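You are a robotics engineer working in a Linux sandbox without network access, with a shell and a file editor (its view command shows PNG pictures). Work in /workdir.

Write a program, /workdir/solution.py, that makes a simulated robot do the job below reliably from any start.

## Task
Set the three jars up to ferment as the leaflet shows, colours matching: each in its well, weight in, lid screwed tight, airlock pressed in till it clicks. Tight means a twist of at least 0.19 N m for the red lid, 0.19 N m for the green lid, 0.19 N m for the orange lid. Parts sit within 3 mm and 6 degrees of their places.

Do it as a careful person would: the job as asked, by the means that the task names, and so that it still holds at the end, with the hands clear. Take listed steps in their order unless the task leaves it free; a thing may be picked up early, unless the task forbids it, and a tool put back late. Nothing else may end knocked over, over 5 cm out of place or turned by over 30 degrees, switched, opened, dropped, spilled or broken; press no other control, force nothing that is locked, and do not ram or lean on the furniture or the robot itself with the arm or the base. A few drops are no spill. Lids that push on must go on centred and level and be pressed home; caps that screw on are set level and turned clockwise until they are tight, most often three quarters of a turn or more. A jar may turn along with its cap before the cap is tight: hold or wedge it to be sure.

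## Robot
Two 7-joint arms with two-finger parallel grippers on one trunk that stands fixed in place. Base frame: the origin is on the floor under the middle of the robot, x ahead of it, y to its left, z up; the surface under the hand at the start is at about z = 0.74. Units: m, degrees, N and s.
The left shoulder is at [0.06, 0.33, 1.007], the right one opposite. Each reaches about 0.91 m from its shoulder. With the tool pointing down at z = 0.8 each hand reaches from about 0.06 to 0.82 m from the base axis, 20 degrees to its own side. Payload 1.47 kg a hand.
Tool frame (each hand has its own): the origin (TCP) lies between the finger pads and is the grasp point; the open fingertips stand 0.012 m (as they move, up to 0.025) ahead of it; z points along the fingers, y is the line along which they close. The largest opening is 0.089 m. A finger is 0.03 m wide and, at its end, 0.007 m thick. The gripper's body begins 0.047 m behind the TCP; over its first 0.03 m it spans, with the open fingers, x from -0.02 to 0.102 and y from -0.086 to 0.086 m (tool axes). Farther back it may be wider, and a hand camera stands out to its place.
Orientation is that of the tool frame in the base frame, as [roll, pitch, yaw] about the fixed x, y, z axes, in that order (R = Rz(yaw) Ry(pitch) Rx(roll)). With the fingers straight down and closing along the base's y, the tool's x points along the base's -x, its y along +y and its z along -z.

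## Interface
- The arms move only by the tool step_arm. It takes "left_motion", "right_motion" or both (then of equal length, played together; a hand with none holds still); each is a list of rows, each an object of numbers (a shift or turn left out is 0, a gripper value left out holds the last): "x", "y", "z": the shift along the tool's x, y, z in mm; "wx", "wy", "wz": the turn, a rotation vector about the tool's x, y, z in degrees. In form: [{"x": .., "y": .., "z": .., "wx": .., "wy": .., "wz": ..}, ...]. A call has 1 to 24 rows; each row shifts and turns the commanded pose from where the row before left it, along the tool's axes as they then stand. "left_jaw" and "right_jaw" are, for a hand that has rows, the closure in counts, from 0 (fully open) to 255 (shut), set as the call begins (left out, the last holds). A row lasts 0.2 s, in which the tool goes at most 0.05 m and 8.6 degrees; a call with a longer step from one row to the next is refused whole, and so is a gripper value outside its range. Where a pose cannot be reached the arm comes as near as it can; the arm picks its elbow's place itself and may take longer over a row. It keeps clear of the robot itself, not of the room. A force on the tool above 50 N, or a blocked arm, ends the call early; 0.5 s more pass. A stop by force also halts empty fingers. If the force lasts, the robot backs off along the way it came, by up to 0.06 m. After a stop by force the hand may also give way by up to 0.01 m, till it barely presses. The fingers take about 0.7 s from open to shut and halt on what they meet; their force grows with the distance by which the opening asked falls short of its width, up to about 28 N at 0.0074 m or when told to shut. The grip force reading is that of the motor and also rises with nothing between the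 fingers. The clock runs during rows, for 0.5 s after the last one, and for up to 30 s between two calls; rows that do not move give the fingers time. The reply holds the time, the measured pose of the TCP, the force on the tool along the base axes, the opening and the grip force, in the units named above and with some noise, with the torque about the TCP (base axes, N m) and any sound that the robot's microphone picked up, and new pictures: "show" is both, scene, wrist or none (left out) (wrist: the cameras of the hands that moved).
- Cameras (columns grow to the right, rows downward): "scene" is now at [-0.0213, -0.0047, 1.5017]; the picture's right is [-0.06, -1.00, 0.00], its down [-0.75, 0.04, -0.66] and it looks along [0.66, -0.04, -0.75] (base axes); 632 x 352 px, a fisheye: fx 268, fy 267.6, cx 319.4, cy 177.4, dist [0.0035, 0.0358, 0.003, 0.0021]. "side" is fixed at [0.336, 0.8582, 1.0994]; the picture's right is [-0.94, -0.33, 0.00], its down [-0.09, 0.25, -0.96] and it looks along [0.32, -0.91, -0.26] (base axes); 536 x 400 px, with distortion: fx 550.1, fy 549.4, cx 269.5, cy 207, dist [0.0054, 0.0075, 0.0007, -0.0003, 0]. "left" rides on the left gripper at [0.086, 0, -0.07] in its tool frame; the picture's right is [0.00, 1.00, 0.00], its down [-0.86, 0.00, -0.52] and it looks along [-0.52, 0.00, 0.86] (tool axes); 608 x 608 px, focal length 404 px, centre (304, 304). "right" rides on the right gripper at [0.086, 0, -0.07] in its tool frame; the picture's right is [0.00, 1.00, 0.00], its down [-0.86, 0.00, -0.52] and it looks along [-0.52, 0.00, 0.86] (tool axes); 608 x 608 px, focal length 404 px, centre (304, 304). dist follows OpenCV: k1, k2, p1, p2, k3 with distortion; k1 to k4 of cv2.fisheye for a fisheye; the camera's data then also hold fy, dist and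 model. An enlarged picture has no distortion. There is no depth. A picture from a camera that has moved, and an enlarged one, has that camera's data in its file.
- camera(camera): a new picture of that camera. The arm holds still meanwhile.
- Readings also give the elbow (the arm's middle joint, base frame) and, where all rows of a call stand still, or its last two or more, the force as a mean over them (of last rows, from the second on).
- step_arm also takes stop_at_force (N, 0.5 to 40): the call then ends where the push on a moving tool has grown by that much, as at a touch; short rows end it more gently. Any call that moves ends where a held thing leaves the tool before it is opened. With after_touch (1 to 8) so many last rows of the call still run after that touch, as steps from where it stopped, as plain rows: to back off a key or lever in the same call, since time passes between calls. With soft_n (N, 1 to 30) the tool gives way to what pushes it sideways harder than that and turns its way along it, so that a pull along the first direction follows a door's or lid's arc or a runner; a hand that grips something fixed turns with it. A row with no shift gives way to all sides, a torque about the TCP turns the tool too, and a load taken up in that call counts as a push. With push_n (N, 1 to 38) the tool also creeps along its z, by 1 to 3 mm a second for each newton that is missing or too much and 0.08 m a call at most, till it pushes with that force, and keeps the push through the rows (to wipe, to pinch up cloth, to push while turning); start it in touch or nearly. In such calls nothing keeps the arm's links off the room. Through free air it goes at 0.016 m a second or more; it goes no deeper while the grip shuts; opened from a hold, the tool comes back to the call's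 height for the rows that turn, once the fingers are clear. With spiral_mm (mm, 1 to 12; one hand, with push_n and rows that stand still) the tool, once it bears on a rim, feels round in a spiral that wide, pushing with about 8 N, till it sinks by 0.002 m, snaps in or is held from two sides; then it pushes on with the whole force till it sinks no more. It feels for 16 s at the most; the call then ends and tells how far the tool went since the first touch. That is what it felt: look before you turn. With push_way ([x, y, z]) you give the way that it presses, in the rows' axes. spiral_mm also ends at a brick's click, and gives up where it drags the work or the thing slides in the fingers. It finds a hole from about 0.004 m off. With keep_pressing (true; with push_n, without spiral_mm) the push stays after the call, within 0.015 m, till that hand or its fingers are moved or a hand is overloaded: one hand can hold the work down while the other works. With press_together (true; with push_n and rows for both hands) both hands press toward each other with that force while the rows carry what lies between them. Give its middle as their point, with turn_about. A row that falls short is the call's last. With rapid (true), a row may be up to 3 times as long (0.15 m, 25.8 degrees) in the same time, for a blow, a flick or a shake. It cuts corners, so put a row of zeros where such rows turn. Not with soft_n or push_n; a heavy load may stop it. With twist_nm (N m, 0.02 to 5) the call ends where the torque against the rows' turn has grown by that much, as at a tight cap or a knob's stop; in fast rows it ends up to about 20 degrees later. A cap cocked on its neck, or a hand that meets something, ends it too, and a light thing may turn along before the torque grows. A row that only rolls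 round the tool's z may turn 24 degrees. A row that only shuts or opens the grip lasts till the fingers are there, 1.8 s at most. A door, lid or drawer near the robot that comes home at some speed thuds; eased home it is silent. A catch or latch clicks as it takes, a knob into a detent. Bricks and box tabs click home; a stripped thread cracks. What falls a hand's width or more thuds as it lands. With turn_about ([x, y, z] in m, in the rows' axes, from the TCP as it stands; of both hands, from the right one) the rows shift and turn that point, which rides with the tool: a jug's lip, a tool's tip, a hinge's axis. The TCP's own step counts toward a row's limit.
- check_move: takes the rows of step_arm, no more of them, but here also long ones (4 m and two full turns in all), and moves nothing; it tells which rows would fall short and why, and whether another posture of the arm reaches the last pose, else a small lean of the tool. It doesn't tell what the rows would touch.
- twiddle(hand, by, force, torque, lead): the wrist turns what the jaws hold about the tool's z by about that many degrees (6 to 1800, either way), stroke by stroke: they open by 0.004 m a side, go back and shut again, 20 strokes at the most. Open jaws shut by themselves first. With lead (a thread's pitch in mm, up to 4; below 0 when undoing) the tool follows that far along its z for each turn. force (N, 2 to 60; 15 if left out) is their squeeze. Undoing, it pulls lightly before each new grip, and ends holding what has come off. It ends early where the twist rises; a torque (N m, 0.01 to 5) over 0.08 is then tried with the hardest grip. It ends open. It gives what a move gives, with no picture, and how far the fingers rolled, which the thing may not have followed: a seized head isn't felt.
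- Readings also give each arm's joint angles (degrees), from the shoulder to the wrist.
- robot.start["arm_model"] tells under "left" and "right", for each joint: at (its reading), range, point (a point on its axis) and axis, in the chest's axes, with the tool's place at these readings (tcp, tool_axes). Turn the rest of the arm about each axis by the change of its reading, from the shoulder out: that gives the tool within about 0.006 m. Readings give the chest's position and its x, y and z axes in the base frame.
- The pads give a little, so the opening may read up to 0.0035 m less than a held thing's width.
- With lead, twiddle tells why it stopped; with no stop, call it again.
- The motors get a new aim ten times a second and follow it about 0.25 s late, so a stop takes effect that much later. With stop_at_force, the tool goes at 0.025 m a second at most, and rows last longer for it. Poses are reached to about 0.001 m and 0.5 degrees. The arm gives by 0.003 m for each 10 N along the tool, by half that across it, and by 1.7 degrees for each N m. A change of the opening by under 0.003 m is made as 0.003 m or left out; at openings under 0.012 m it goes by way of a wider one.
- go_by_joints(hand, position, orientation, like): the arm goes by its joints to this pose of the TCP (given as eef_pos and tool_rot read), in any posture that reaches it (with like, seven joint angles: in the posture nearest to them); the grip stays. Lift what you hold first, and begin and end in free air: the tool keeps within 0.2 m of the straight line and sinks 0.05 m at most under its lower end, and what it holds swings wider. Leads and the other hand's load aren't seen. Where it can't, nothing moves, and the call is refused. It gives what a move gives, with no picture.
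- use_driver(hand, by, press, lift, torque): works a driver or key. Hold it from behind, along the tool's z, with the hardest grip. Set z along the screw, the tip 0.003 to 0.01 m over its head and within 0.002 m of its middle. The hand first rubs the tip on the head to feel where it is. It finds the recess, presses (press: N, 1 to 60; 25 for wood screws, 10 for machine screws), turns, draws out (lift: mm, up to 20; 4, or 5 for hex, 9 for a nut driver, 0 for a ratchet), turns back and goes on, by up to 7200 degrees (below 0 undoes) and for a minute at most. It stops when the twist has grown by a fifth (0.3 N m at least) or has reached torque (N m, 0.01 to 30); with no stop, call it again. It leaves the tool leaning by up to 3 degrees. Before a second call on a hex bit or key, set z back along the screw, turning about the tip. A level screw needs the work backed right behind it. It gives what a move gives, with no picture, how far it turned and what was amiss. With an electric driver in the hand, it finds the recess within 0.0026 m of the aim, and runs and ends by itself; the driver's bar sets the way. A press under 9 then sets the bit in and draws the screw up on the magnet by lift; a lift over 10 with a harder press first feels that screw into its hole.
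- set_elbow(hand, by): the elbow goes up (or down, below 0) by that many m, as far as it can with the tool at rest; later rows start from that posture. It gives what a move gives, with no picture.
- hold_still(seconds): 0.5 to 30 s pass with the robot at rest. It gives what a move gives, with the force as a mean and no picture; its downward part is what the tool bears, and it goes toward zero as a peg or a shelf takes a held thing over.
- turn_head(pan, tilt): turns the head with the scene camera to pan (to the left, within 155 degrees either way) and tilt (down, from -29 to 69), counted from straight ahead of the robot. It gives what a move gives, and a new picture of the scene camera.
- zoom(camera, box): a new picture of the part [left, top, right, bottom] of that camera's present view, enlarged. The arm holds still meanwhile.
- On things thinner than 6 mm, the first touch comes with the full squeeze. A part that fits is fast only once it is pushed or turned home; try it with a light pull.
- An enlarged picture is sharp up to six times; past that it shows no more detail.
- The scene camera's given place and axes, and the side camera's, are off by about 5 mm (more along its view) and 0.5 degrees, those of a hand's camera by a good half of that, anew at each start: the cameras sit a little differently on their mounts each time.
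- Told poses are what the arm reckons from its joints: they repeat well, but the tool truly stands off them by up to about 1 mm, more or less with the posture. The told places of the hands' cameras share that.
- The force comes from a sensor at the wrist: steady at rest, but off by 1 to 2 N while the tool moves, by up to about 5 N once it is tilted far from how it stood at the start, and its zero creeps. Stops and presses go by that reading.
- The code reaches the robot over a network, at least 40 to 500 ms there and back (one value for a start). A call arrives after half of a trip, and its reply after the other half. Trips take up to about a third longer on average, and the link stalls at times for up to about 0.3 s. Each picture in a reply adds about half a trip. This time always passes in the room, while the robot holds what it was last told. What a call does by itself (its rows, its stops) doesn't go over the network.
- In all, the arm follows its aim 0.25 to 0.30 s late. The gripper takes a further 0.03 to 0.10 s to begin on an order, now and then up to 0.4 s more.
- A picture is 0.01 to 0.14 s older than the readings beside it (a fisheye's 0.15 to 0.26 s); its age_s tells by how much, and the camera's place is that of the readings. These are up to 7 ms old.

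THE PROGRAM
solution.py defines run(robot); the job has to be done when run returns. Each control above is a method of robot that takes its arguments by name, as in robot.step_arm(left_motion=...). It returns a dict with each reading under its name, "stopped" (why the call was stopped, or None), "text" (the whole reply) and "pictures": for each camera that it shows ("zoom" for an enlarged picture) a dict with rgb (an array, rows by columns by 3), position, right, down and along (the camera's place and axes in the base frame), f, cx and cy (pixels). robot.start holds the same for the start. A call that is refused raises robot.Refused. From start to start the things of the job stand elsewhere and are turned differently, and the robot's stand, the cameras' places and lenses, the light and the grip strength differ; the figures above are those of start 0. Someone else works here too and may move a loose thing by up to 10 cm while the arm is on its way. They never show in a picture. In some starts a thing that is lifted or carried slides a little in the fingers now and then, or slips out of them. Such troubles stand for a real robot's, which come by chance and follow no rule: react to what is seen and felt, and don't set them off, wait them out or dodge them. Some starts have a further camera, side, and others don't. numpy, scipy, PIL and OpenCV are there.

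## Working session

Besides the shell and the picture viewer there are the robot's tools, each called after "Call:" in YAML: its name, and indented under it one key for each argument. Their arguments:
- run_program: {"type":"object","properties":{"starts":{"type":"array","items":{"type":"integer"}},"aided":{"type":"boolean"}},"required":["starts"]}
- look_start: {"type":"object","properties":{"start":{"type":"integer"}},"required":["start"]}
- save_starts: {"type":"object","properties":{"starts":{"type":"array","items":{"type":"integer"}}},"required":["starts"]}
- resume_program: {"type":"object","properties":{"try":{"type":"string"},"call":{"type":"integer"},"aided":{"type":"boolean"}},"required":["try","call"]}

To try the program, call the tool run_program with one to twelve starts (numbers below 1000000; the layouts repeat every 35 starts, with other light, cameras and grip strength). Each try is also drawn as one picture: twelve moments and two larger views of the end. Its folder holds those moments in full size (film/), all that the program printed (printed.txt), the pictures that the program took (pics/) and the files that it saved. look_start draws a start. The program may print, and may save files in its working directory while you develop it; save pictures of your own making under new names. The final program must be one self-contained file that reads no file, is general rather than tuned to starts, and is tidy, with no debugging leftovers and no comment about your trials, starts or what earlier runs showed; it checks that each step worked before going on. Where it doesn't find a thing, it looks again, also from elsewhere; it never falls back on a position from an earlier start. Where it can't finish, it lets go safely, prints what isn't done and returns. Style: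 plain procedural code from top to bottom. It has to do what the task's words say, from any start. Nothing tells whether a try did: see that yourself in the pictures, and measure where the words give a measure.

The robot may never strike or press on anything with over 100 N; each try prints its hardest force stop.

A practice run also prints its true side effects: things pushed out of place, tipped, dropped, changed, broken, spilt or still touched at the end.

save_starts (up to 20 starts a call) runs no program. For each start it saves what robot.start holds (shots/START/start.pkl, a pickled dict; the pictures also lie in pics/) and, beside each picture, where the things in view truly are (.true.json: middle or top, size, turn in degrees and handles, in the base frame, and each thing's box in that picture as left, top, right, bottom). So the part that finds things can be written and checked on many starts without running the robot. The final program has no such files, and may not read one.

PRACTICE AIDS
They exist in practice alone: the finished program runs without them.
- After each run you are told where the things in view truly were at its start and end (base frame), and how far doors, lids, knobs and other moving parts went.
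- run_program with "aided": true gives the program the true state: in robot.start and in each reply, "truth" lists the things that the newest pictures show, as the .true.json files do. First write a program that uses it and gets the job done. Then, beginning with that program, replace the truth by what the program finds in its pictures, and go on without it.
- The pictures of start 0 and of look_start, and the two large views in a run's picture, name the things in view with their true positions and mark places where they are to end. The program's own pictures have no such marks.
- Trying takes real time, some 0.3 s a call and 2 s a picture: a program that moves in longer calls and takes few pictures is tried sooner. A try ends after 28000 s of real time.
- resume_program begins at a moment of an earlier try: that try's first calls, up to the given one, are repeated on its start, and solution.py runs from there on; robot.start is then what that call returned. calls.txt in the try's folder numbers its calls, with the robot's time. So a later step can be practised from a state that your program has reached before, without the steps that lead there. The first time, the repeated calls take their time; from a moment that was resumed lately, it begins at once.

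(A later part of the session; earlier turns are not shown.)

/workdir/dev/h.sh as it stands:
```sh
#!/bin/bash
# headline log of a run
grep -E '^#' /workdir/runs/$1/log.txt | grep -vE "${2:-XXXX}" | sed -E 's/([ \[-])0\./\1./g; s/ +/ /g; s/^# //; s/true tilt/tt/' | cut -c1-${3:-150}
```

```bash
cd /workdir/dev; ls ../runs | tail -15; ./h.sh 044_start214 | head -120
```

```text
042_start212
042_start213
043_start210
044_start214
044_start215
044_start216
044_start217
044_start218
044_start219
044_start220
044_start221
044_start222
044_start223
044_start224
044_start225
survey red well [.6886 .0589 .768 ] tilt .0 sc .75 sup .00 
survey green well [ .6882 -.0464 .768 ] tilt .0 sc .69 sup .00 
survey orange well [ .6881 -.151 .768 ] tilt .0 sc .55 sup .00 
survey orange lid [ .5683 -.1992 .74 ] tilt .0 sc .73 sup .00 err [3.3 2.8 . ] tt 0 z .74 
survey green lid [ .5705 -.328 .74 ] tilt .0 sc .85 sup .00 err [1.5 4. . ] tt 0 z .74 
survey red lid [ .6088 -.4429 .74 ] tilt .0 sc .79 sup .00 err [3.8 5.1 . ] tt 0 z .74 
survey orange airlock [ .7133 -.2797 .752 ] tilt .0 sc .55 sup .00 err [1.3 3.3 .5] tt 0 z .752 
survey green airlock [ .698 -.4185 .752 ] tilt .0 sc .61 sup .00 err [3. 3.5 .5] tt 0 z .752 
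survey red airlock [ .7056 -.3488 .752 ] tilt .0 sc .59 sup .00 err [1.6 4.2 .5] tt 0 z .752 
survey orange weight [.5459 .1867 .74 ] tilt .0 sc .88 sup .00 err [2.9 3.7 . ] tt 0 z .74 
survey green weight [.4836 .2978 .74 ] tilt .0 sc .90 sup .00 err [1.6 3.8 . ] tt 0 z .74 
survey red weight [.5744 .2595 .74 ] tilt .0 sc .88 sup .00 err [2.4 3.5 . ] tt 0 z .74 
survey orange jar [.7126 .178 .74 ] tilt .0 sc .66 sup .00 err [4.6 3. . ] tt 0 z .74 
survey green jar [.6667 .3027 .74 ] tilt .0 sc .79 sup .00 err [5.7 3.7 . ] tt 0 z .74 
survey red jar [.814 .3019 .74 ] tilt .0 sc .71 sup .00 err [7. 4.9 . ] tt 0 z .74 
mount right [ 1.4 2.4 -4.7 -.4 -2. -5.3] shift [-.004 -.0038 . ] [array([.6846, .0548, .768 ]), array([ .6841, -.0502, .768 ]), array([ .6837, -.1552,
stand red airlock [ .7017 -.3541 .752 ] tilt .0 sc .71 sup .00 err [-2.3 -1.1 .5] tt 0 z .752
stand green airlock [ .6937 -.4236 .752 ] tilt .0 sc .79 sup .00 err [-1.3 -1.6 .5] tt 0 z .752
stand orange airlock [ .7092 -.2835 .752 ] tilt .0 sc .55 sup .00 err [-2.8 -.5 .5] tt 0 z .752
mount left [-3.4 .9 -2.3 9.3 3.6 -3.2] shift [-.0027 -.0036 . ] [array([.6852, .055 , .768 ]), array([ .6855, -.05 , .768 ]), array([ .6857, -.155 , .
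LOOK jar_is_set False orange
locate left True orange jar [.7079 .1743 .74 ] tilt .0 sc .72 sup .51 err [-.1 -.7 -. ] tt 0 z .74
grip orange jar left off -16 lean 22 cost 2 direct
picked orange jar [.7079 .1742 .74 ] tilt .0 sc .72 sup .51 err [-.1 -.8 -. ] tt 0 z .74
inspect [-28.7 .1 73.1] lean 22.0 best .46 err [ .5 .2 -.4] tt 0 z .798
inspect [-28.8 .1 73.2] lean 22.0 best .44 err [ .6 -.5 -.4] tt 0 z .798
press 7.0 clicks 0 [-2. 2.9 9.5] 4 z .8260
LOOK jar_is_set True orange jar [ .6851 -.1539 .748 ] tilt .0 sc .72 sup .51 err [.1 .1 . ] tt 0 z .748
LOOK jar_is_set False green
locate left True green jar [.6609 .2984 .74 ] tilt .0 sc .73 sup .58 err [-.1 -.6 -. ] tt 0 z .74
grip green jar left off 3 lean 15 cost 0 direct
picked green jar [.661 .2982 .74 ] tilt .0 sc .73 sup .58 err [ . -.8 -. ] tt 0 z .74
inspect [-20.9 .3 76.2] lean 14.9 best .54 err [-.9 -.5 -.6] tt 0 z .79
inspect [-20.7 -.1 76.4] lean 14.9 best .52 err [-.4 .2 -.5] tt 0 z .798
press 7.0 clicks 0 [.5 .9 7.3] 10 z .8265
LOOK jar_is_set True green jar [ .6858 -.0503 .748 ] tilt .0 sc .73 sup .58 err [-.2 .7 . ] tt 0 z .748
LOOK jar_is_set False red
locate left True red jar [.8065 .297 .74 ] tilt .0 sc .68 sup .69 err [-.5 -. -. ] tt 0 z .74
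grip red jar left off 3 lean 15 cost 0 direct
picked red jar [.8065 .2969 .74 ] tilt .0 sc .68 sup .69 err [-.5 -.1 -. ] tt 0 z .74
inspect [-20.7 .1 75.6] lean 15.0 best .56 err [ .1 -.6 -.1] tt 0 z .789
inspect [-20.8 .1 75.8] lean 15.0 best .58 err [-.6 -.1 -.2] tt 0 z .798
press 7.0 clicks 0 [-.1 -.7 9.6] 4 z .8260
LOOK jar_is_set True red jar [.6842 .055 .748 ] tilt .0 sc .68 sup .69 err [.2 . . ] tt 0 z .748
LOOK weight_is_in False red
locate left True red weight [.5722 .2554 .74 ] tilt .0 sc .90 sup 1.00 err [ .2 -.6 . ] tt 0 z .74
grip red weight left off -7 lean 0 cost 1 direct
picked red weight [.5716 .256 .74 ] tilt .0 sc .90 sup 1.00 err [-.4 . . ] tt 0 z .74
inspect [ .3 .1 41.9] lean .1 best .76 err [-.1 -.3 .4] tt 0 z .79
inspect [ .3 .1 41.9] lean .1 best .69 err [.1 .4 .3] tt 0 z .87
LOOK weight_is_in True red weight [.6848 .0548 .818 ] tilt .0 sc .90 sup 1.00 err [ .8 -.2 . ] tt 0 z .818
LOOK weight_is_in False green
locate left True green weight [.4823 .2938 .74 ] tilt .0 sc .92 sup 1.00 err [ .3 -.2 . ] tt 0 z .74
grip green weight left off 5 lean 0 cost 100 RELAY
picked green weight [.4813 .294 .74 ] tilt .0 sc .92 sup 1.00 err [-.7 -. . ] tt 0 z .74
inspect [-.7 .1 40.6] lean -.2 best .78 err [-1.1 -.3 -.3] tt 0 z .79
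put down green weight [.4601 .1204 .7398] tilt .2 sc .92 sup 1.00 err [-.9 .4 -.2] tt 0 z .74
locate right True green weight [.4599 .1185 .74 ] tilt .0 sc .88 sup 1.00 err [-1.1 -1.5 . ] tt 0 z .74
grip green weight right off -3 lean 0 cost 0 direct
picked green weight [.4605 .1182 .74 ] tilt .0 sc .88 sup 1.00 err [-1.5 -.8 . ] tt 0 z .74
inspect [-.6 .6 41.7] lean -.0 best .76 err [ .2 -.8 -.1] tt 0 z .79
inspect [-.6 .6 41.7] lean -.0 best .63 err [-.7 -1.2 -.2] tt 0 z .871
LOOK weight_is_in True green weight [ .6852 -.0529 .818 ] tilt .0 sc .88 sup 1.00 err [-.8 -1.9 . ] tt 0 z .818
LOOK weight_is_in False orange
locate left True orange weight [.5436 .1827 .74 ] tilt .0 sc .91 sup 1.00 err [ .6 -.3 . ] tt 0 z .74
grip orange weight left off 2 lean 0 cost 100 RELAY
picked orange weight [.5433 .1834 .74 ] tilt .0 sc .91 sup 1.00 err [-.7 -.6 . ] tt 0 z .74
inspect [-.3 . 41.6] lean -.2 best .78 err [ .1 .5 -.8] tt 0 z .791
put down orange weight [.5207 .1599 .7401] tilt .1 sc .91 sup 1.00 err [ .7 -.1 .1] tt 0 z .74
locate right True orange weight [.5198 .1586 .74 ] tilt .0 sc .90 sup 1.00 err [-.2 -1.4 . ] tt 0 z .74
grip orange weight right off -2 lean 0 cost 0 direct
PRINT The orange weight: the fingers did not close on it.
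RECOVER
LOOK weight_is_in False orange
locate right True orange weight [.5174 .1607 .74 ] tilt .0 sc .89 sup 1.00 err [-.6 -1.3 -. ] tt 0 z .74
grip orange weight right off 28 lean 0 cost 3 direct
PRINT The orange weight: the fingers did not close on it.
RECOVER
LOOK weight_is_in False orange
locate right True orange weight [.5138 .1623 .74 ] tilt .0 sc .90 sup .99 err [-1.2 -.7 . ] tt 0 z .74
dragged orange weight [.519 .1429 .74 ] tilt .0 sc .90 sup .99 err [-7. 15.9 . ] tt 0 z .74
locate right True orange weight [.5255 .1257 .74 ] tilt .0 sc .90 sup 1.00 err [-.5 -1.3 -. ] tt 0 z .74
grip orange weight right off 1 lean 0 cost 0 direct
PRINT The orange weight: the fingers did not close on it.
RECOVER
LOOK weight_is_in False orange
locate right False orange weight [.5263 .1252 .74 ] tilt .0 sc .90 sup 1.00 err [-1.7 -.8 -. ] tt 0 z .74
PRINT The orange weight: it is nowhere to be seen.
RECOVER
LOOK weight_is_in False orange
locate right True orange weight [.5267 .1247 .74 ] tilt .0 sc .90 sup 1.00 err [-1.3 -1.3 -. ] tt 0 z .74
grip orange weight right off -29 lean 0 cost 3 direct
picked orange weight [.5274 .124 .74 ] tilt .0 sc .90 sup 1.00 err [-.6 -1. -. ] tt 0 z .74
inspect [-.2 .5 41.5] lean -.1 best .77 err [-.1 -1.6 -.2] tt 0 z .79
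inspect [-.2 .5 41.5] lean -.1 best .63 err [ .1 -1.4 -.2] tt 0 z .871
LOOK weight_is_in True orange weight [ .6839 -.1568 .818 ] tilt .0 sc .90 sup 1.00 err [-.1 -1.8 . ] tt 0 z .818
LOOK lid_is_tight False red
locate right True red lid [ .6035 -.4483 .74 ] tilt .0 sc .91 sup .87 err [-1.5 -.3 . ] tt 0 z .74
grip red lid right off -3 lean 27 cost 5 direct
picked red lid [ .6027 -.4493 .74 ] tilt .0 sc .91 sup .87 err [-2.3 -.3 . ] tt 0 z .74
inspect [-9.7 .9 27.4] lean 27.2 best .67 err [-2.5 -.8 -.5] tt 0 z .791
inspect [-8.9 .7 27.4] lean 27.2 best .86 err [ .7 -2.7 -.1] tt 1 z .879
inspect [-10.2 .5 27.3] lean 27.2 best .87 err [ .4 -2. .3] tt 1 z .859
inspect [-9.4 .5 27.3] lean 27.2 best .86 err [ 1.2 -2.5 .2] tt 0 z .861
PRINT The red lid: it does not go into its place.
RECOVER
inspect [-10. .5 27.3] lean 27.2 best .85 err [ 1.1 -1.9 .2] tt 0 z .88
put down red lid [.5389 .0597 .7397] tilt .3 sc .91 sup .87 err [-1.1 -2.2 -.3] tt 0 z .74
LOOK lid_is_tight False red
locate right True red lid [.5383 .0611 .74 ] tilt .0 sc .89 sup .86 err [-1.7 -.9 . ] tt 0 z .74
grip red lid right off 6 lean 12 cost 1 direct
picked red lid [.5394 .0601 .74 ] tilt .0 sc .89 sup .86 err [-1.6 -.9 . ] tt 0 z .74
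inspect [-7. .7 25.9] lean 12.0 best .93 err [-.1 -1.4 -.1] tt 1 z .803
inspect [-7.1 .6 26.2] lean 12.0 best .92 err [ .9 -1.5 -1.2] tt 1 z .88
tighten True [.19, .28, .31] F [-1.2 -.7 18.1]
LOOK lid_is_tight True red lid [.6856 .0544 .8434] tilt .7 sc .87 sup 1.00 err [-.2 -2.7 -.6] tt 0 z .844
LOOK lid_is_tight False green
locate right True green lid [ .5673 -.333 .74 ] tilt .0 sc .89 sup .86 err [-1.7 -1. . ] tt 0 z .74
grip green lid right off 30 lean 0 cost 3 direct
picked green lid [ .5679 -.3336 .74 ] tilt .0 sc .89 sup .86 err [-2.1 .4 . ] tt 0 z .74
```

```bash
cd /workdir/dev; grep -n "did not close" ../runs/044_start214/log.txt | head; n=$(grep -n "did not close" ../runs/044_start214/log.txt | head -1 | cut -d: -f1); sed -n "$((n-14)),$((n+2))p" ../runs/044_start214/log.txt | cut -c1-220; echo; grep -n "picked green weight" ../runs/044_start214/log.txt; n=$(grep -n "picked green weight" ../runs/044_start214/log.txt | tail -1 | cut -d: -f1); sed -n "$((n-8)),$((n+2))p" ../runs/044_start214/log.txt | cut -c1-220; cat mkres.py; cat res.py | head -40; cat adopt.py
```

```text
302:# PRINT The orange weight: the fingers did not close on it.
324:# PRINT The orange weight: the fingers did not close on it.
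368:# PRINT The orange weight: the fingers did not close on it.
189 357.9 l 0.4194 0.6002 1.0007 | -179.9 0.0 36.6 F -0.3 0.5 0.4 T -0.07 -0.06 -0.03 g 0.0352 q -17 -5 -18 116 -1 68 1
190 363.3 r 0.5189 0.1592 0.9045 | 179.8 -15.1 46.7 F -0.2 0.0 0.7 T -0.01 0.01 -0.01 g 0.0888 q 18 37 37 87 -29 48 17
  PIC 191 right
  refind orange weight [ 0.6538 -0.1854  0.856 ] tilt 0.0 sc 0.00 sup 0.00 err [ -32.2 -134.4   38. ] true tilt 0 z 0.818
  refind orange weight [ 0.6547 -0.0823  0.856 ] tilt 0.0 sc 0.00 sup 0.00 err [-31.3 -31.3  38. ] true tilt 0 z 0.818
  refind orange weight [0.6545 0.0249 0.856 ] tilt 0.0 sc 0.00 sup 0.00 err [-29.5 -30.1  38. ] true tilt 0 z 0.818
# locate right True orange weight [0.5198 0.1586 0.74  ] tilt 0.0 sc 0.90 sup 1.00 err [-0.2 -1.4  0. ] true tilt 0 z 0.74
# grip orange weight right off -2 lean 0 cost 0 direct
192 365.5 r 0.5196 0.1582 0.9062 | -180.0 0.2 45.0 F 0.1 -0.3 0.1 T 0.04 0.01 0.01 g 0.036 q 27 49 34 60 -26 77 13
193 371.1 r 0.5194 0.1586 0.8005 | -180.0 0.1 45.0 F 0.1 0.0 0.2 T -0.01 0.01 0.01 g 0.036 q 27 55 31 68 -28 64 15
  PIC 194 right
195 372.2 r 0.5195 0.1586 0.8007 | -180.0 0.1 45.0 F 0.2 0.2 0.8 T -0.03 0.03 0.01 g 0.036 q 27 55 31 68 -28 64 15
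196 373.7 r 0.5197 0.1587 0.7814 | -180.0 0.1 44.9 F -0.2 0.1 0.3 T -0.03 -0.02 0.01 g 0.036 q 26 57 32 68 -30 62 16
197 375.3 r 0.5199 0.1588 0.7833 | -180.0 0.0 45.2 F -0.1 -0.1 3.5 T 0.01 -0.02 0.01 g 0.0 q 26 57 32 68 -30 62 16
# PRINT The orange weight: the fingers did not close on it.
# RECOVER
198 376.8 r 0.5201 0.1591 0.7837 | -180.0 0.0 45.2 F -0.3 -0.3 3.2 T 0.06 -0.02 0.02 g 0.004 q 26 57 32 68 -30 62 16

218:# picked green weight [0.4813 0.294  0.74  ] tilt 0.0 sc 0.92 sup 1.00 err [-0.7 -0.   0. ] true tilt 0 z 0.74
241:# picked green weight [0.4605 0.1182 0.74  ] tilt 0.0 sc 0.88 sup 1.00 err [-1.5 -0.8  0. ] true tilt 0 z 0.74
# locate right True green weight [0.4599 0.1185 0.74  ] tilt 0.0 sc 0.88 sup 1.00 err [-1.1 -1.5  0. ] true tilt 0 z 0.74
# grip green weight right off -3 lean 0 cost 0 direct
153 286.8 r 0.4601 0.1197 0.9067 | 179.8 0.0 45.3 F -0.1 -0.4 0.2 T 0.06 -0.02 -0.01 g 0.0365 q 19 33 37 87 -22 66 16
154 291.6 r 0.4603 0.12 0.8025 | 179.8 0.0 44.7 F 0.4 0.2 0.3 T -0.02 0.03 0.0 g 0.0365 q 22 41 32 93 -26 53 19
  PIC 155 right
156 292.7 r 0.4616 0.1187 0.802 | 179.8 0.0 44.7 F -0.3 0.0 -0.1 T 0.01 -0.05 0.0 g 0.0365 q 21 41 32 93 -26 53 19
157 294.4 r 0.4612 0.1185 0.7817 | 179.7 0.1 44.7 F 0.0 0.1 0.3 T 0.0 0.0 0.0 g 0.0365 q 22 43 31 93 -27 51 20
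158 296.0 r 0.4612 0.1185 0.7819 | 179.8 0.0 45.2 F -0.2 0.4 0.9 T -0.03 -0.04 0.0 g 0.0131 q 22 43 31 93 -27 51 19
# picked green weight [0.4605 0.1182 0.74  ] tilt 0.0 sc 0.88 sup 1.00 err [-1.5 -0.8  0. ] true tilt 0 z 0.74
159 298.8 r 0.4611 0.1191 0.8326 | 179.8 0.0 45.2 F -0.1 0.4 -0.2 T -0.06 -0.02 -0.01 g 0.0131 q 21 38 33 92 -24 56 18
  PIC 160 right
# mkres.py RUN PICCALL [stop-after kind] -> res.py : restores the program's knowledge at that picture
import sys,pickle,base64
run,n=sys.argv[1],int(sys.argv[2])
P=pickle.load(open(f'/workdir/runs/{run}/pics.pkl','rb')); p=[q for q in P if q['n']<=n][-1]
S=dict(things=p['things'],wells=p['wells'],mount={q['hand']:q['mount'] for q in P if q['n']<=n},table={q['hand']:q['table'] for q in P})
S['mount']={q['hand']:q['mount'] for q in P}
S['fixtures']=p.get('fixtures') or [(t['foot'][0],t['foot'][1],0.045,0.768) for t in P[9]['things'].values() if t['kind']=='airlock']
if 'top' in p: S['top']=p['top']
open('res.py','w').write(f'''
import base64
def restore(robot,hand):
    adopt(robot,hand); state.update(pickle.loads(base64.b64decode("{base64.b64encode(pickle.dumps(S)).decode()}")))
def go_on(*names):
    for kind,colours,is_done,work,_ in STEPS:
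        for c in colours:
            t=state['things'][kind,c]
            if not t['placed'] and (not names or f'{{c}} {{kind}}' in names): complete(t,is_done,work)
''')

import base64
def restore(robot,hand):
    adopt(robot,hand); state.update(pickle.loads(base64.b64decode("gASV6iAAAAAAAAB9lCiMBnRoaW5nc5R9lCiMA2xpZJSMBm9yYW5nZZSGlH2UKIwEa2luZJRoA4wGY29sb3VylGgEjARmb290lIwWbnVtcHkuX2NvcmUubXVsdGlhcnJheZSMDF9yZWNvbnN0cnVjdJSTlIwFbnVtcHmUjAduZGFycmF5lJOUSwCFlEMBYpSHlFKUKEsBSwOFlGgNjAVkdHlwZZSTlIwCZjiUiYiHlFKUKEsDjAE8lE5OTkr/////Sv////9LAHSUYolDGMVTe2lEMuI/qi3JLyrIy7+uR+F6FK7nP5R0lGKMBGF4aXOUaAxoD0sAhZRoEYeUUpQoSwFLA4WUaBmJQxgAAAAAAAAAAAAAAAAAAAAAAAAAAAAA8D+UdJRijARsb3N0lImMBnBsYWNlZJSJjAZtaXNzZWSUXZSMBXRyaWVklF2UjAVkcmFnc5RLAIwGc2hpZnRzlEsAjAVzY29yZZRHP+YWMgAAAAB1aAOMBWdyZWVulIaUfZQoaAdoA2gIaC5oCWgMaA9LAIWUaBGHlFKUKEsBSwOFlGgZiUMYuZTNanGT4j+fRuu1lTvVv65H4XoUruc/lHSUYmgeaAxoD0sAhZRoEYeUUpQoSwFLA4WUaBmJQxgAAAAAAAAAAAAAAAAAAAAAAAAAAAAA8D+UdJRiaCWJaCaJaCddlGgpXZRoK0sAaCxLAGgtRz/qfM8AAAAAdWgDjANyZWSUhpR9lChoB2gDaAhoP2gJaAxoD0sAhZRoEYeUUpQoSwFLA4WUaBmJQxgqWC/YejTiP6x6bjRHCN2/rUfhehSu5z+UdJRiaB5oDGgPSwCFlGgRh5RSlChLAUsDhZRoGYlDGAAAAAAAAAAAAAAAAAAAAAAAAAAAAADwP5R0lGJoJYloJoloJ12UaCldlGgrSwBoLEsAaC1HP+kgRcAAAAB1jAdhaXJsb2NrlGgEhpR9lChoB2hQaAhoBGgJaAxoD0sAhZRoEYeUUpQoSwFLA4WUaBmJQxg4/AZL2NboPy6blb+af9O/qvHSTWIQ6D+UdJRiaB5oDGgPSwCFlGgRh5RSlChLAUsDhZRoGYlDGAAAAAAAAAAAAAAAAAAAAAAAAAAAAADwP5R0lGJoJYloJoloJ12UaCldlGgrSwBoLEsAaC1HP+JDX+AAAAB1aFBoLoaUfZQoaAdoUGgIaC5oCWgMaA9LAIWUaBGHlFKUKEsBSwOFlGgZiUMYNLGRo56Y5z/Hr4i66GHcv6vx0k1iEOg/lHSUYmgeaAxoD0sAhZRoEYeUUpQoSwFLA4WUaBmJQxgAAAAAAAAAAAAAAAAAAAAAAAAAAAAA8D+UdJRiaCWJaCaJaCddlGgpXZRoK0sAaCxLAGgtRz/k1N9gAAAAdWhQaD+GlH2UKGgHaFBoCGg/aAloDGgPSwCFlGgRh5RSlChLAUsDhZRoGYlDGFWtjRlTROg/cQbH9bwb2L+r8dJNYhDoP5R0lGJoHmgMaA9LAIWUaBGHlFKUKEsBSwOFlGgZiUMYAAAAAAAAAAAAAAAAAAAAAAAAAAAAAPA/lHSUYmgliWgmiWgnXZRoKV2UaCtLAGgsSwBoLUc/5JacAAAAAHWMBndlaWdodJRoBIaUfZQoaAdogWgIaARoCWgMaA9LAIWUaBGHlFKUKEsBSwOFlGgZiUMYAPX57g5w4z/CT0GtHoCtP61H4XoUruc/lHSUYmgeaAxoD0sAhZRoEYeUUpQoSwFLA4WUaBmJQxgAAAAAAAAAAAAAAAAAAAAAAAAAAAAA8D+UdJRiaCWJaCaJaCddlGgpXZRoK0sAaCxLAGgtRz/tNS3AAAAAdWiBaC6GlH2UKGgHaIFoCGguaAloDGgPSwCFlGgRh5RSlChLAUsDhZRoGYlDGFcXTbSyVdw/H9E76T1a0D+uR+F6FK7nP5R0lGJoHmgMaA9LAIWUaBGHlFKUKEsBSwOFlGgZiUMYAAAAAAAAAAAAAAAAAAAAAAAAAAAAAPA/lHSUYmgliWgmiWgnXZRoKV2UaCtLAGgsSwBoLUc/7R6f4AAAAHVogWg/hpR9lChoB2iBaAhoP2gJaAxoD0sAhZRoEYeUUpQoSwFLA4WUaBmJQxg2zTtO0ZHmP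8PTK2UZ4qg/rkfhehSu5z+UdJRiaB5oDGgPSwCFlGgRh5RSlChLAUsDhZRoGYlDGAAAAAAAAAAAAAAAAAAAAAAAAAAAAADwP5R0lGJoJYloJoloJ12UaCldlGgrSwBoLEsAaC1HP+0l+0AAAACMBXRoZXJllImMB3N1cHBvcnSUaAqMBnNjYWxhcpSTlGgWjAJmOJSJiIeUUpQoSwNoGk5OTkr/////Sv////9LAHSUYkMIUPqkT/qk7z+UhpRSlIwEZ3JpcJR9lCiMBGhhbmSUjARsZWZ0lIwDdGNwlGgMaA9LAIWUaBGHlFKUKEsBSwOFlGgZiUMYjS67OF5s4z/URF9tKYzNP8QVaBygAek/lHSUYowHaGVhZGluZ5RHwC4AAAAAAA2MBGxlYW6UR0AAAAAAAAAAjAZoZWlnaHSURz+Q5WBBiTdMjAV3aWR0aJRHP4ysCDEm6XmMB29wZW5pbmeURz+ibpeNT987jAZkaXJlY3SUaLVoFowCYjGUiYiHlFKUKEsDjAF8lE5OTkr/////Sv////9LAHSUYkMBAZSGlFKUjARyb29tlGi1aLhDCDdYMNa0768/lIaUUpSMBGNvc3SUaLVouEMIs+g0XLYw3j+UhpRSlHWMBW1lcml0lGi1aLhDCLkYyw4phec/lIaUUpSMBGhlbGSUaAxoD0sAhZRoEYeUUpQoSwFLA4WUaBmJQxiy0JfwaMBYv6wGrnB0nFC/QPCwqK/+pD+UdJRiaAxoD0sAhZRoEYeUUpQoSwFLA4WUaBmJQxg6ACuYGBWgPwAAAAAAAAAAZ1RjK/X777+UdJRihpR1jANqYXKUaASGlH2UKGgHaPBoCGgEaAloDGgPSwCFlGgRh5RSlChLAUsDhZRoGYlDGFdW3o1puOY/9PxePi2qxL9WDi2yne/nP5R0lGJoHmisaCWJaCaIaCddlGgpXZRoK0sAaCxLAGgtRz/no/ZgAAAAaLNotWi4QwhhC7ZgC7bgP5SGlFKUaL19lChov2jAaMFoDGgPSwCFlGgRh5RSlChLAUsDhZRoGYlDGPfmrZB5/eU/7L+EabrDyz+SGARWDi3qP5R0lGJoyEfALf//////5mjJR0A8AAAAAAAAaMpHP7P3ztkWhytoy0c/sAAAAAAAAGjMRz+2yLQ5WBBiaM1o1WjWaLVouEMI4JnSz6djlT+UhpRSlGjaaLVouEMIx2LKmJCV3j+UhpRSlHVo3mi1aLhDCE4HmvO96No/lIaUUpRo4mgMaA9LAIWUaBGHlFKUKEsBSwOFlGgZiUMYpoHijuIzo7+O7A0SkORQv9UbJNlUAbI/lHSUYmgMaA9LAIWUaBGHlFKUKEsBSwOFlGgZiUMYH6RE5I/y3T8AAAAAAAAAAKfp0dvOR+y/lHSUYoaUdWjwaC6GlH2UKGgHaPBoCGguaAloDGgPSwCFlGgRh5RSlChLAUsDhZRoGYlDGM9qSMlWpeY/G+7CCP0vrb9WDi2yne/nP5R0lGJoHmisaCWJaCaIaCddlGgpXZRoK0sAaCxLAGgtRz/oh51AAAAAaLNotWi4QwhyHMdxHMfhP5SGlFKUaL19lChov2jAaMFoDGgPSwCFlGgRh5RSlChLAUsDhZRoGYlDGIZRdrQ4XOc/EkZB/wGd1T+TGARWDi3qP5R0lGJoyEe9DcAAAAAAAGjJR0AuAAAAAAAAaMpHP7P3ztkWhytoy0c/sAAAAAAAAGjMRz+2yLQ5WBBiaM1o1WjWaLVouEMIsMFf1nWpoj+UhpRSlGjaaLVouEMIF6321p3fsD+UhpRSlHVo3mi1aLhDCFuwBVuwBds/lIaUUpRo4mgMaA9LAIWUaBGHlFKUKEsBSwOFlGgZiUMY1KOEFxFtlr+jnmfXyV1Pv2IJ5rU2ZrM/lHSUYmgMaA9LAIWUaBGHlFKUKEsBSwOFlGgZiUMYkgaTwX2Q0D8AAAAAAAAAABW/SEfd6O6/lHSUYoaUdWjwaD+GlH2UKGgHaPBoCGg/aAloDGgPSwCFlGgRh5RSlChLAUsDhZRoGYlDGA9JMyuSluY/ua780ThGqT9WDi2yne/nP5R0lGJoHmisaCWJaCaIaCddlGgpXZRoK0sAaCxLAGgtRz/n+CxgAAAAaLNotWi4Qwg5juM4juPoP5SGlFKUaL19lChov2jAaMFoDGgPSwCFlGgRh5RSlChLAUsDhZRoGYlDGDcuChjV9ek//9zVEEGMxz+TGARWDi3qP5R0lGJoyEfALf//////9WjJR0A0AAAAAAAAaMpHP7P3ztkWhytoy0c/sAAAAAAAAGjMRz+2yLQ5WBBiaM1o1WjWaLVouEMIxdha4hKGpT+UhpRSlGjaaLVouEMI0K4sc3+IAECUhpRSlHVo3mi1aLhDCOQ4juM4j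uM/lIaUUpRo4mgMaA9LAIWUaBGHlFKUKEsBSwOFlGgZiUMYhFdEz9mam78VOVHrnwxNv56E8OZwDLM/lHSUYmgMaA9LAIWUaBGHlFKUKEsBSwOFlGgZiUMYYHr7eemt1T8AAAAAAAAAABjIZJuwG+6/lHSUYoaUdXWMBXdlbGxzlH2UKGg/fZQoaAeMBHdlbGyUaAhoP2gJaAxoD0sAhZRoEYeUUpQoSwFLA4WUaBmJQxiLeCRofpjmPy3Pvt5syqg/+n5qvHST6D+UdJRiaB5oDGgPSwCFlGgRh5RSlChLAUsDhZRoGYlDGAAAAAAAAAAAAAAAAAAAAAAAAAAAAADwP5R0lGJoJYloJoloJ12UaCldlGgrSwBoLEsAaC1HP+rQ+iAAAABos2i1aLhDCAAAAAAAAPA/lIaUUpR1aC59lChoB2pyAQAAaAhoLmgJaAxoD0sAhZRoEYeUUpQoSwFLA4WUaBmJQxjvNZ2VoabmP10bwyiWUK2/+n5qvHST6D+UdJRiaB5oDGgPSwCFlGgRh5RSlChLAUsDhZRoGYlDGAAAAAAAAAAAAAAAAAAAAAAAAAAAAADwP5R0lGJoJYloJoloJ12UaCldlGgrSwBoLEsAaC1HP+qp5qAAAABos2i1aLhDCAAAAAAAAPA/lIaUUpR1aAR9lChoB2pyAQAAaAhoBGgJaAxoD0sAhZRoEYeUUpQoSwFLA4WUaBmJQxg8baikFrPmP8zFF7+JwcS/+n5qvHST6D+UdJRiaB5oDGgPSwCFlGgRh5RSlChLAUsDhZRoGYlDGAAAAAAAAAAAAAAAAAAAAAAAAAAAAADwP5R0lGJoJYloJoloJ12UaCldlGgrSwBoLEsAaC1HP+mxfkAAAABos2i1aLhDCAAAAAAAAPA/lIaUUpR1dYwFbW91bnSUfZQojAVyaWdodJRoDGgPSwCFlGgRh5RSlChLAUsGhZRoGYlDMFwpg4I44zO/9tLfLc5IXz86/U7m62liP3HrNHgMTG0/Ll8QkvxFRL+FwOeRA6FgP5R0lGJowGgMaA9LAIWUaBGHlFKUKEsBSwaFlGgZiUMwxt51S/ZRY79wN1osXVVCP4Ft/2ydjVs/qf18NyQicj/clzNVso2BPwk2KKQwcl4/lHSUYnWMBXRhYmxllH2UKGqqAQAAaAxoD0sAhZRoEYeUUpQoSwFLA4WUaBaMAmY0lImIh5RSlChLA2gaTk5OSv////9K/////0sAdJRiiUMMQ0/pQlVtB0NNSQ5DlHSUYmjAaAxoD0sAhZRoEYeUUpQoSwFLA4WUar8BAACJQwwZY+lCg1YMQ6orF0OUdJRidYwIZml4dHVyZXOUXZQoKGi1aLhDCAiZgMBJW+0/lIaUUpRotWi4QwicyHhNDKm/v5SGlFKURz+UeuFHrhR7Rz/ozMzMzMzNdJQoaLVouEMIeNaKl+3L7j+UhpRSlGi1aLhDCJzIeE0Mqb+/lIaUUpRHP5R64UeuFHtHP+rQ5WBBiTd0lChotWi4Qwjg2wLWzQnwP5SGlFKUaLVouEMInMh4TQypv7+UhpRSlEc/lHrhR64Ue0c/7Jul41P3z3SUKGi1aLhDCIRMQOCkrfA/lIaUUpRotWi4QwicyHhNDKm/v5SGlFKURz+UeuFHrhR7Rz/uZmZmZmZmdJQoaLVouEMIOWRwboJH7T+UhpRSlGi1aLhDCALFdzh+w8O/lIaUUpRHP5R64UeuFHtHP+jMzMzMzM10lChotWi4QwiqoXpFJrjuP5SGlFKUaLVouEMIAsV3OH7Dw7+UhpRSlEc/lHrhR64Ue0c/6tDlYEGJN3SUKGi1aLhDCPGC9VnU/+8/lIaUUpRotWi4QwgCxXc4fsPDv5SGlFKURz+UeuFHrhR7Rz/sm6XjU/fPdJQoaLVouEMIHDI4N8Gj8D+UhpRSlGi1aLhDCALFdzh+w8O/lIaUUpRHP5R64UeuFHtHP+5mZmZmZmZ0lChotWi4QwjoK65FFEftP5SGlFKUaLVouEMIDCbBXvy3x7+UhpRSlEc/lHrhR64Ue0c/6MzMzMzMzXSUKGi1aLhDCFhpuBy4t+4/lIaUUpRotWi4QwgMJsFe/LfHv5SGlFKURz+UeuFHrhR7Rz/q0OVgQYk3dJQoaLVouEMIoEozMWb/7z+UhpRSlGi1aLhDCAwmwV78t8e/lIaUUpRHP5R64UeuFHtHP+ybpeNT9890lChotWi4Qwj0FdciiqPwP5SGlFKUaLVouEMIDCbBXvy3x7+UhpRSlEc/lHrhR64Ue0c/7mZmZmZmZnSUKGi1aLhDCPI+ys5aM+0/lIaUUpRotWi4QwiemcK+26LLv5SGlFKURz+UeuFHrhR7Rz/ozMzMzMzNdJQoaLVouEMIYnzUpf6j7j+Uh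pRSlGi1aLhDCJ6Zwr7bosu/lIaUUpRHP5R64UeuFHtHP+rQ5WBBiTd0lChotWi4QwiqXU+6rOvvP5SGlFKUaLVouEMInpnCvtuiy7+UhpRSlEc/lHrhR64Ue0c/7Jul41P3z3SUKGi1aLhDCHkfZWetmfA/lIaUUpRotWi4QwiemcK+26LLv5SGlFKURz+UeuFHrhR7Rz/uZmZmZmZmdJQoaLVouEMIhuwzzOwy7T+UhpRSlGi1aLhDCAjAzg37lc+/lIaUUpRHP5R64UeuFHtHP+jMzMzMzM10lChotWi4Qwj2KT6jkKPuP5SGlFKUaLVouEMICMDODfuVz7+UhpRSlEc/lHrhR64Ue0c/6tDlYEGJN3SUKGi1aLhDCD4Lubc+6+8/lIaUUpRotWi4QwgIwM4N+5XPv5SGlFKURz+UeuFHrhR7Rz/sm6XjU/fPdJQoaLVouEMIQ/YZZnaZ8D+UhpRSlGi1aLhDCAjAzg37lc+/lIaUUpRHP5R64UeuFHtHP+5mZmZmZmZ0lChotWi4Qwgamp3JfjLtP5SGlFKUaLVouEMIOnNtLo3E0b+UhpRSlEc/lHrhR64Ue0c/6MzMzMzMzXSUKGi1aLhDCIrXp6Aio+4/lIaUUpRotWi4Qwg6c20ujcTRv5SGlFKURz+UeuFHrhR7Rz/q0OVgQYk3dJQoaLVouEMI0rgitdDq7z+UhpRSlGi1aLhDCDpzbS6NxNG/lIaUUpRHP5R64UeuFHtHP+ybpeNT9890lChotWi4QwgNzc5kP5nwP5SGlFKUaLVouEMIOnNtLo3E0b+UhpRSlEc/lHrhR64Ue0c/7mZmZmZmZnSUKGi1aLhDCKxHB8cQMu0/lIaUUpRotWi4QwhwhvPVHL7Tv5SGlFKURz+UeuFHrhR7Rz/ozMzMzMzNdJQoaLVouEMIHIURnrSi7j+UhpRSlGi1aLhDCHCG89UcvtO/lIaUUpRHP5R64UeuFHtHP+rQ5WBBiTd0lChotWi4QwhkZoyyYurvP5SGlFKUaLVouEMIcIbz1Ry+07+UhpRSlEc/lHrhR64Ue0c/7Jul41P3z3SUKGi1aLhDCNajg2MImfA/lIaUUpRotWi4QwhwhvPVHL7Tv5SGlFKURz+UeuFHrhR7Rz/uZmZmZmZmdJQoaLVouEMIQPVwxKIx7T+UhpRSlGi1aLhDCKWZeX2st9W/lIaUUpRHP5R64UeuFHtHP+jMzMzMzM10lChotWi4QwiwMnubRqLuP5SGlFKUaLVouEMIpZl5fay31b+UhpRSlEc/lHrhR64Ue0c/6tDlYEGJN3SUKGi1aLhDCPgT9q/06e8/lIaUUpRotWi4QwilmXl9rLfVv5SGlFKURz+UeuFHrhR7Rz/sm6XjU/fPdJQoaLVouEMIoHo4YtGY8D+UhpRSlGi1aLhDCKWZeX2st9W/lIaUUpRHP5R64UeuFHtHP+5mZmZmZmZ0lChotWi4QwjUotrBNDHtP5SGlFKUaLVouEMI26z/JDyx17+UhpRSlEc/lHrhR64Ue0c/6MzMzMzMzXSUKGi1aLhDCETg5JjYoe4/lIaUUpRotWi4QwjbrP8kPLHXv5SGlFKURz+UeuFHrhR7Rz/q0OVgQYk3dJQoaLVouEMIjMFfrYbp7z+UhpRSlGi1aLhDCNus/yQ8sde/lIaUUpRHP5R64UeuFHtHP+ybpeNT9890lChotWi4QwhqUe1gmpjwP5SGlFKUaLVouEMI26z/JDyx17+UhpRSlEc/lHrhR64Ue0c/7mZmZmZmZnSUKGi1aLhDCB1G+a+JHe0/lIaUUpRotWi4QwisHFQQ5qHZv5SGlFKURz+UeuFHrhR7Rz/ozMzMzMzNdJQoaLVouEMIjoMDhy2O7j+UhpRSlGi1aLhDCKwcVBDmodm/lIaUUpRHP5R64UeuFHtHP+rQ5WBBiTd0lChotWi4QwjVZH6b29XvP5SGlFKUaLVouEMIrBxUEOah2b+UhpRSlEc/lHrhR64Ue0c/7Jul41P3z3SUKGi1aLhDCA6j/NfEjvA/lIaUUpRotWi4QwisHFQQ5qHZv5SGlFKURz+UeuFHrhR7Rz/uZmZmZmZmdJQoaLVouEMIlW500xsd7T+UhpRSlGi1aLhDCDeNo8XGmtu/lIaUUpRHP5R64UeuFHtHP+jMzMzMzM10lChotWi4QwgGrH6qv43uP5SGlFKUaLVouEMIN42jxcaa27+UhpRSlEc/lHrhR64Ue0c/6tDlYEGJN3SUKGi1aLhDCE2N+b5t1e8/lIaUUpRotWi4Qwg3jaPFxprbv5SGlFKURz+UeuFHrhR7Rz/sm6XjU/fPdJQoaLVouEMISje66Y2O8D+UhpRSlGi1aLhDCDeNo8XGmtu/lIaUUpRHP5R64UeuF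HtHP+5mZmZmZmZ0lChotWi4QwgNl+/2rRztP5SGlFKUaLVouEMIwf3yeqeT3b+UhpRSlEc/lHrhR64Ue0c/6MzMzMzMzXSUKGi1aLhDCH7U+c1Rje4/lIaUUpRotWi4QwjB/fJ6p5Pdv5SGlFKURz+UeuFHrhR7Rz/q0OVgQYk3dJQoaLVouEMIxbV04v/U7z+UhpRSlGi1aLhDCMH98nqnk92/lIaUUpRHP5R64UeuFHtHP+ybpeNT9890lChotWi4QwiGy3f7Vo7wP5SGlFKUaLVouEMIwf3yeqeT3b+UhpRSlEc/lHrhR64Ue0c/7mZmZmZmZnSUKGi1aLhDCIW/ahpAHO0/lIaUUpRotWi4QwhMbkIwiIzfv5SGlFKURz+UeuFHrhR7Rz/ozMzMzMzNdJQoaLVouEMI9vx08eOM7j+UhpRSlGi1aLhDCExuQjCIjN+/lIaUUpRHP5R64UeuFHtHP+rQ5WBBiTd0lChotWi4Qwg93u8FktTvP5SGlFKUaLVouEMITG5CMIiM37+UhpRSlEc/lHrhR64Ue0c/7Jul41P3z3SUKGi1aLhDCMJfNQ0gjvA/lIaUUpRotWi4QwhMbkIwiIzfv5SGlFKURz+UeuFHrhR7Rz/uZmZmZmZmdJQoaLVouEMI++flPdIb7T+UhpRSlGi1aLhDCGzvyHK0wuC/lIaUUpRHP5R64UeuFHtHP+jMzMzMzM10lChotWi4QwhsJfAUdozuP5SGlFKUaLVouEMIbO/IcrTC4L+UhpRSlEc/lHrhR64Ue0c/6tDlYEGJN3SUKGi1aLhDCLMGaykk1O8/lIaUUpRotWi4Qwhs78hytMLgv5SGlFKURz+UeuFHrhR7Rz/sm6XjU/fPdJQoaLVouEMI/fPyHumN8D+UhpRSlGi1aLhDCGzvyHK0wuC/lIaUUpRHP5R64UeuFHtHP+5mZmZmZmZ0lChotWi4Qwiqsauc397wP5SGlFKUaLVouEMIxf6F2uI647+UhpRSlEc/lHrhR64Ue0c/6MzMzMzMzXSUKGi1aLhDCGPQMIgxl/E/lIaUUpRotWi4QwjF/oXa4jrjv5SGlFKURz+UeuFHrhR7Rz/q0OVgQYk3dJQoaLVouEMIB0Fukgg78j+UhpRSlGi1aLhDCMX+hdriOuO/lIaUUpRHP5R64UeuFHtHP+ybpeNT9890lChotWi4Qwiqsauc397yP5SGlFKUaLVouEMIxf6F2uI647+UhpRSlEc/lHrhR64Ue0c/7mZmZmZmZnSUKGi1aLhDCA858EO7fPg/lIaUUpRotWi4QwgHtHKcInLpv5SGlFKURz+UeuFHrhR7Rz/ozMzMzMzNdJQoaLVouEMIyFd1Lw01+T+UhpRSlGi1aLhDCAe0cpwicum/lIaUUpRHP5R64UeuFHtHP+rQ5WBBiTd0lChotWi4QwhsyLI55Nj5P5SGlFKUaLVouEMIB7RynCJy6b+UhpRSlEc/lHrhR64Ue0c/7Jul41P3z3SUKGi1aLhDCA858EO7fPo/lIaUUpRotWi4QwgHtHKcInLpv5SGlFKURz+UeuFHrhR7Rz/uZmZmZmZmdJQoaLVouEMIVa2NGVNE6D+UhpRSlGi1aLhDCHEGx/W8G9i/lIaUUpRHP6FocrAgxJxHP+iTdLxqfvp0lChotWi4QwifrjnyFgvoP5SGlFKUaLVouEMIjulcN3aI2b+UhpRSlEc/oWhysCDEnEc/6JN0vGp++nSUKGi1aLhDCOqv5cra0ec/lIaUUpRotWi4QwiqzPJ4L/Xav5SGlFKURz+haHKwIMScRz/ok3S8an76dJQoaLVouEMINLGRo56Y5z+UhpRSlGi1aLhDCMeviLroYdy/lIaUUpRHP6FocrAgxJxHP+iTdLxqfvp0lGWMA3RvcJRHP+ul41P3ztl1Lg==")))
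def go_on(*names):
    for kind,colours,is_done,work,_ in STEPS:
        for c in colours:
            t=state['things'][kind,c]
            if not t['placed'] and (not names or f'{c} {kind}' in names): complete(t,is_done,work)

def adopt(robot,hand):
    state.update(robot=robot, reading=robot.start, hand=hand, held=None, clicks=0, top=RIM + 0.008, table={}, fixtures=[],things={},wells={})
    state["head shift"], state["mount"] = np.zeros(3), {h: np.zeros(6) for h in SIDE}
    for h in SIDE:
        p,a=measured(h); r=reading(h,'tool_rot')
        state[h]=dict(position=p,axes=attitude(r[2],-r[1]),heading=r[2],lean=-r[1])
```

```bash
cd /workdir/dev; cat t38.py | head -30; python3 t38.py 044_start2* 2>&1 | tail -5; python3 t38.py $(cd ../runs; ls -d 044_*) 2>&1 | cut -c1-170 | tail -40
```

```text
import sys,pickle,glob,re,numpy as np,os
np.set_printoptions(precision=2,suppress=True)
JN={'red':'beet jar','green':'bean jar','orange':'carrot jar'}
R=[]
for d in sorted(glob.glob('/workdir/runs/0*_start*')):
    if not os.path.exists(d+'/pics.pkl') or os.path.basename(d)[:3] not in sys.argv[1:]: continue
    PL=pickle.load(open(d+'/pics.pkl','rb')); P={p['n']:p for p in PL}
    def off(n,c):
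        T=P[n]['truth']; j=[t for t in T if t['name']==JN[c]]
        if not j: return None
        j=j[0]; w=[w for w in T if 'weight' in w['name'] and np.hypot(*(np.array(w['centre'])-j['centre'])[:2])<0.012]
        return w and [(np.array(w[0]['centre'])-j['centre'])[:2]*1e3]
    n=None; seq={c:[] for c in JN}; marks={c:{} for c in JN}
    for l in open(d+'/log.txt'):
        if l.startswith('  PIC'): n=int(l.split()[1])
        m=re.match(r'  refind (\w+) mouth \[\s*(\S+)\s+(\S+)',l)
        if m: mouth=np.array([float(m[2]),float(m[3])])
        m=re.match(r'# LOOK weight_is_in (\w+) (\w+) weight \[\s*(\S+)\s+(\S+)',l)
        if m:
            c=m[2]; k=[q for q in PL if q['n']>n]
            if not k: continue
            est=(np.array([float(m[3]),float(m[4])])-k[0]['things']['jar',c]['foot'][:2])*1e3
            o=off(n,c); seq[c].append((est,o and o[0]))
        m=re.match(r'# LOOK (lid_is_tight|airlock_is_home) (\w+) (\w+)',l)
        if m:
            o=off(n,m[3])
            if o: marks[m[3]].setdefault(m[1]+m[2],o[0])
    for c in JN:
        if seq[c] and seq[c][-1][1] is not None: R.append((os.path.basename(d),c,seq[c],marks[c]))
print(len(R),'looks',np.bincount([len(r[2]) for r in R]))
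Traceback (most recent call last):
  File "/workdir/dev/t38.py", line 36, in <module>
    M=np.array([r[3][key] for r in S if key in r[3]]); print('   ',key,len(M),M.mean(0),np.sqrt((M**2).mean()).round(2),np.sort(np.hypot(*M.T))[-5:])
                                                                                                                                ~~~~~~~~^^^^^^
TypeError: hypot() takes from 2 to 3 positional arguments but 0 were given
/workdir/dev/t38.py:34: RuntimeWarning: Mean of empty slice.
  print(c,'first est',F.mean(0),F.std(0),'last est',E.mean(0),E.std(0),'true',T.mean(0),T.std(0),'err',(E-T).mean(0),(E-T).std(0))
numpy/_core/_methods.py:144: RuntimeWarning: invalid value encountered in s
  ret = ret.dtype.type(ret / rcount)
numpy/_core/_methods.py:222: RuntimeWarning: Degrees of freedom <= 0 for sl
  ret = _var(a, axis=axis, dtype=dtype, out=out, ddof=ddof,
numpy/_core/_methods.py:180: RuntimeWarning: invalid value encountered in d
  arrmean = um.true_divide(arrmean, div, out=arrmean,
numpy/_core/_methods.py:214: RuntimeWarning: invalid value encountered in s
  ret = ret.dtype.type(ret / rcount)
/workdir/dev/t38.py:36: RuntimeWarning: Mean of empty slice.
  M=np.array([r[3][key] for r in S if key in r[3]]); print('   ',key,len(M),M.mean(0),np.sqrt((M**2).mean()).round(2),np.sort(np.hypot(*M.T))[-5:])
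0 looks []
red first est nan nan last est nan nan true nan nan err nan nan
Traceback (most recent call last):
  File "/workdir/dev/t38.py", line 36, in <module>
    M=np.array([r[3][key] for r in S if key in r[3]]); print('   ',key,len(M),M.mean(0),np.sqrt((M**2).mean()).round(2),np.sort(np.hypot(*M.T))[-5:])
                                                                                                                                ~~~~~~~~^^^^^^
TypeError: hypot() takes from 2 to 3 positional arguments but 0 were given
```

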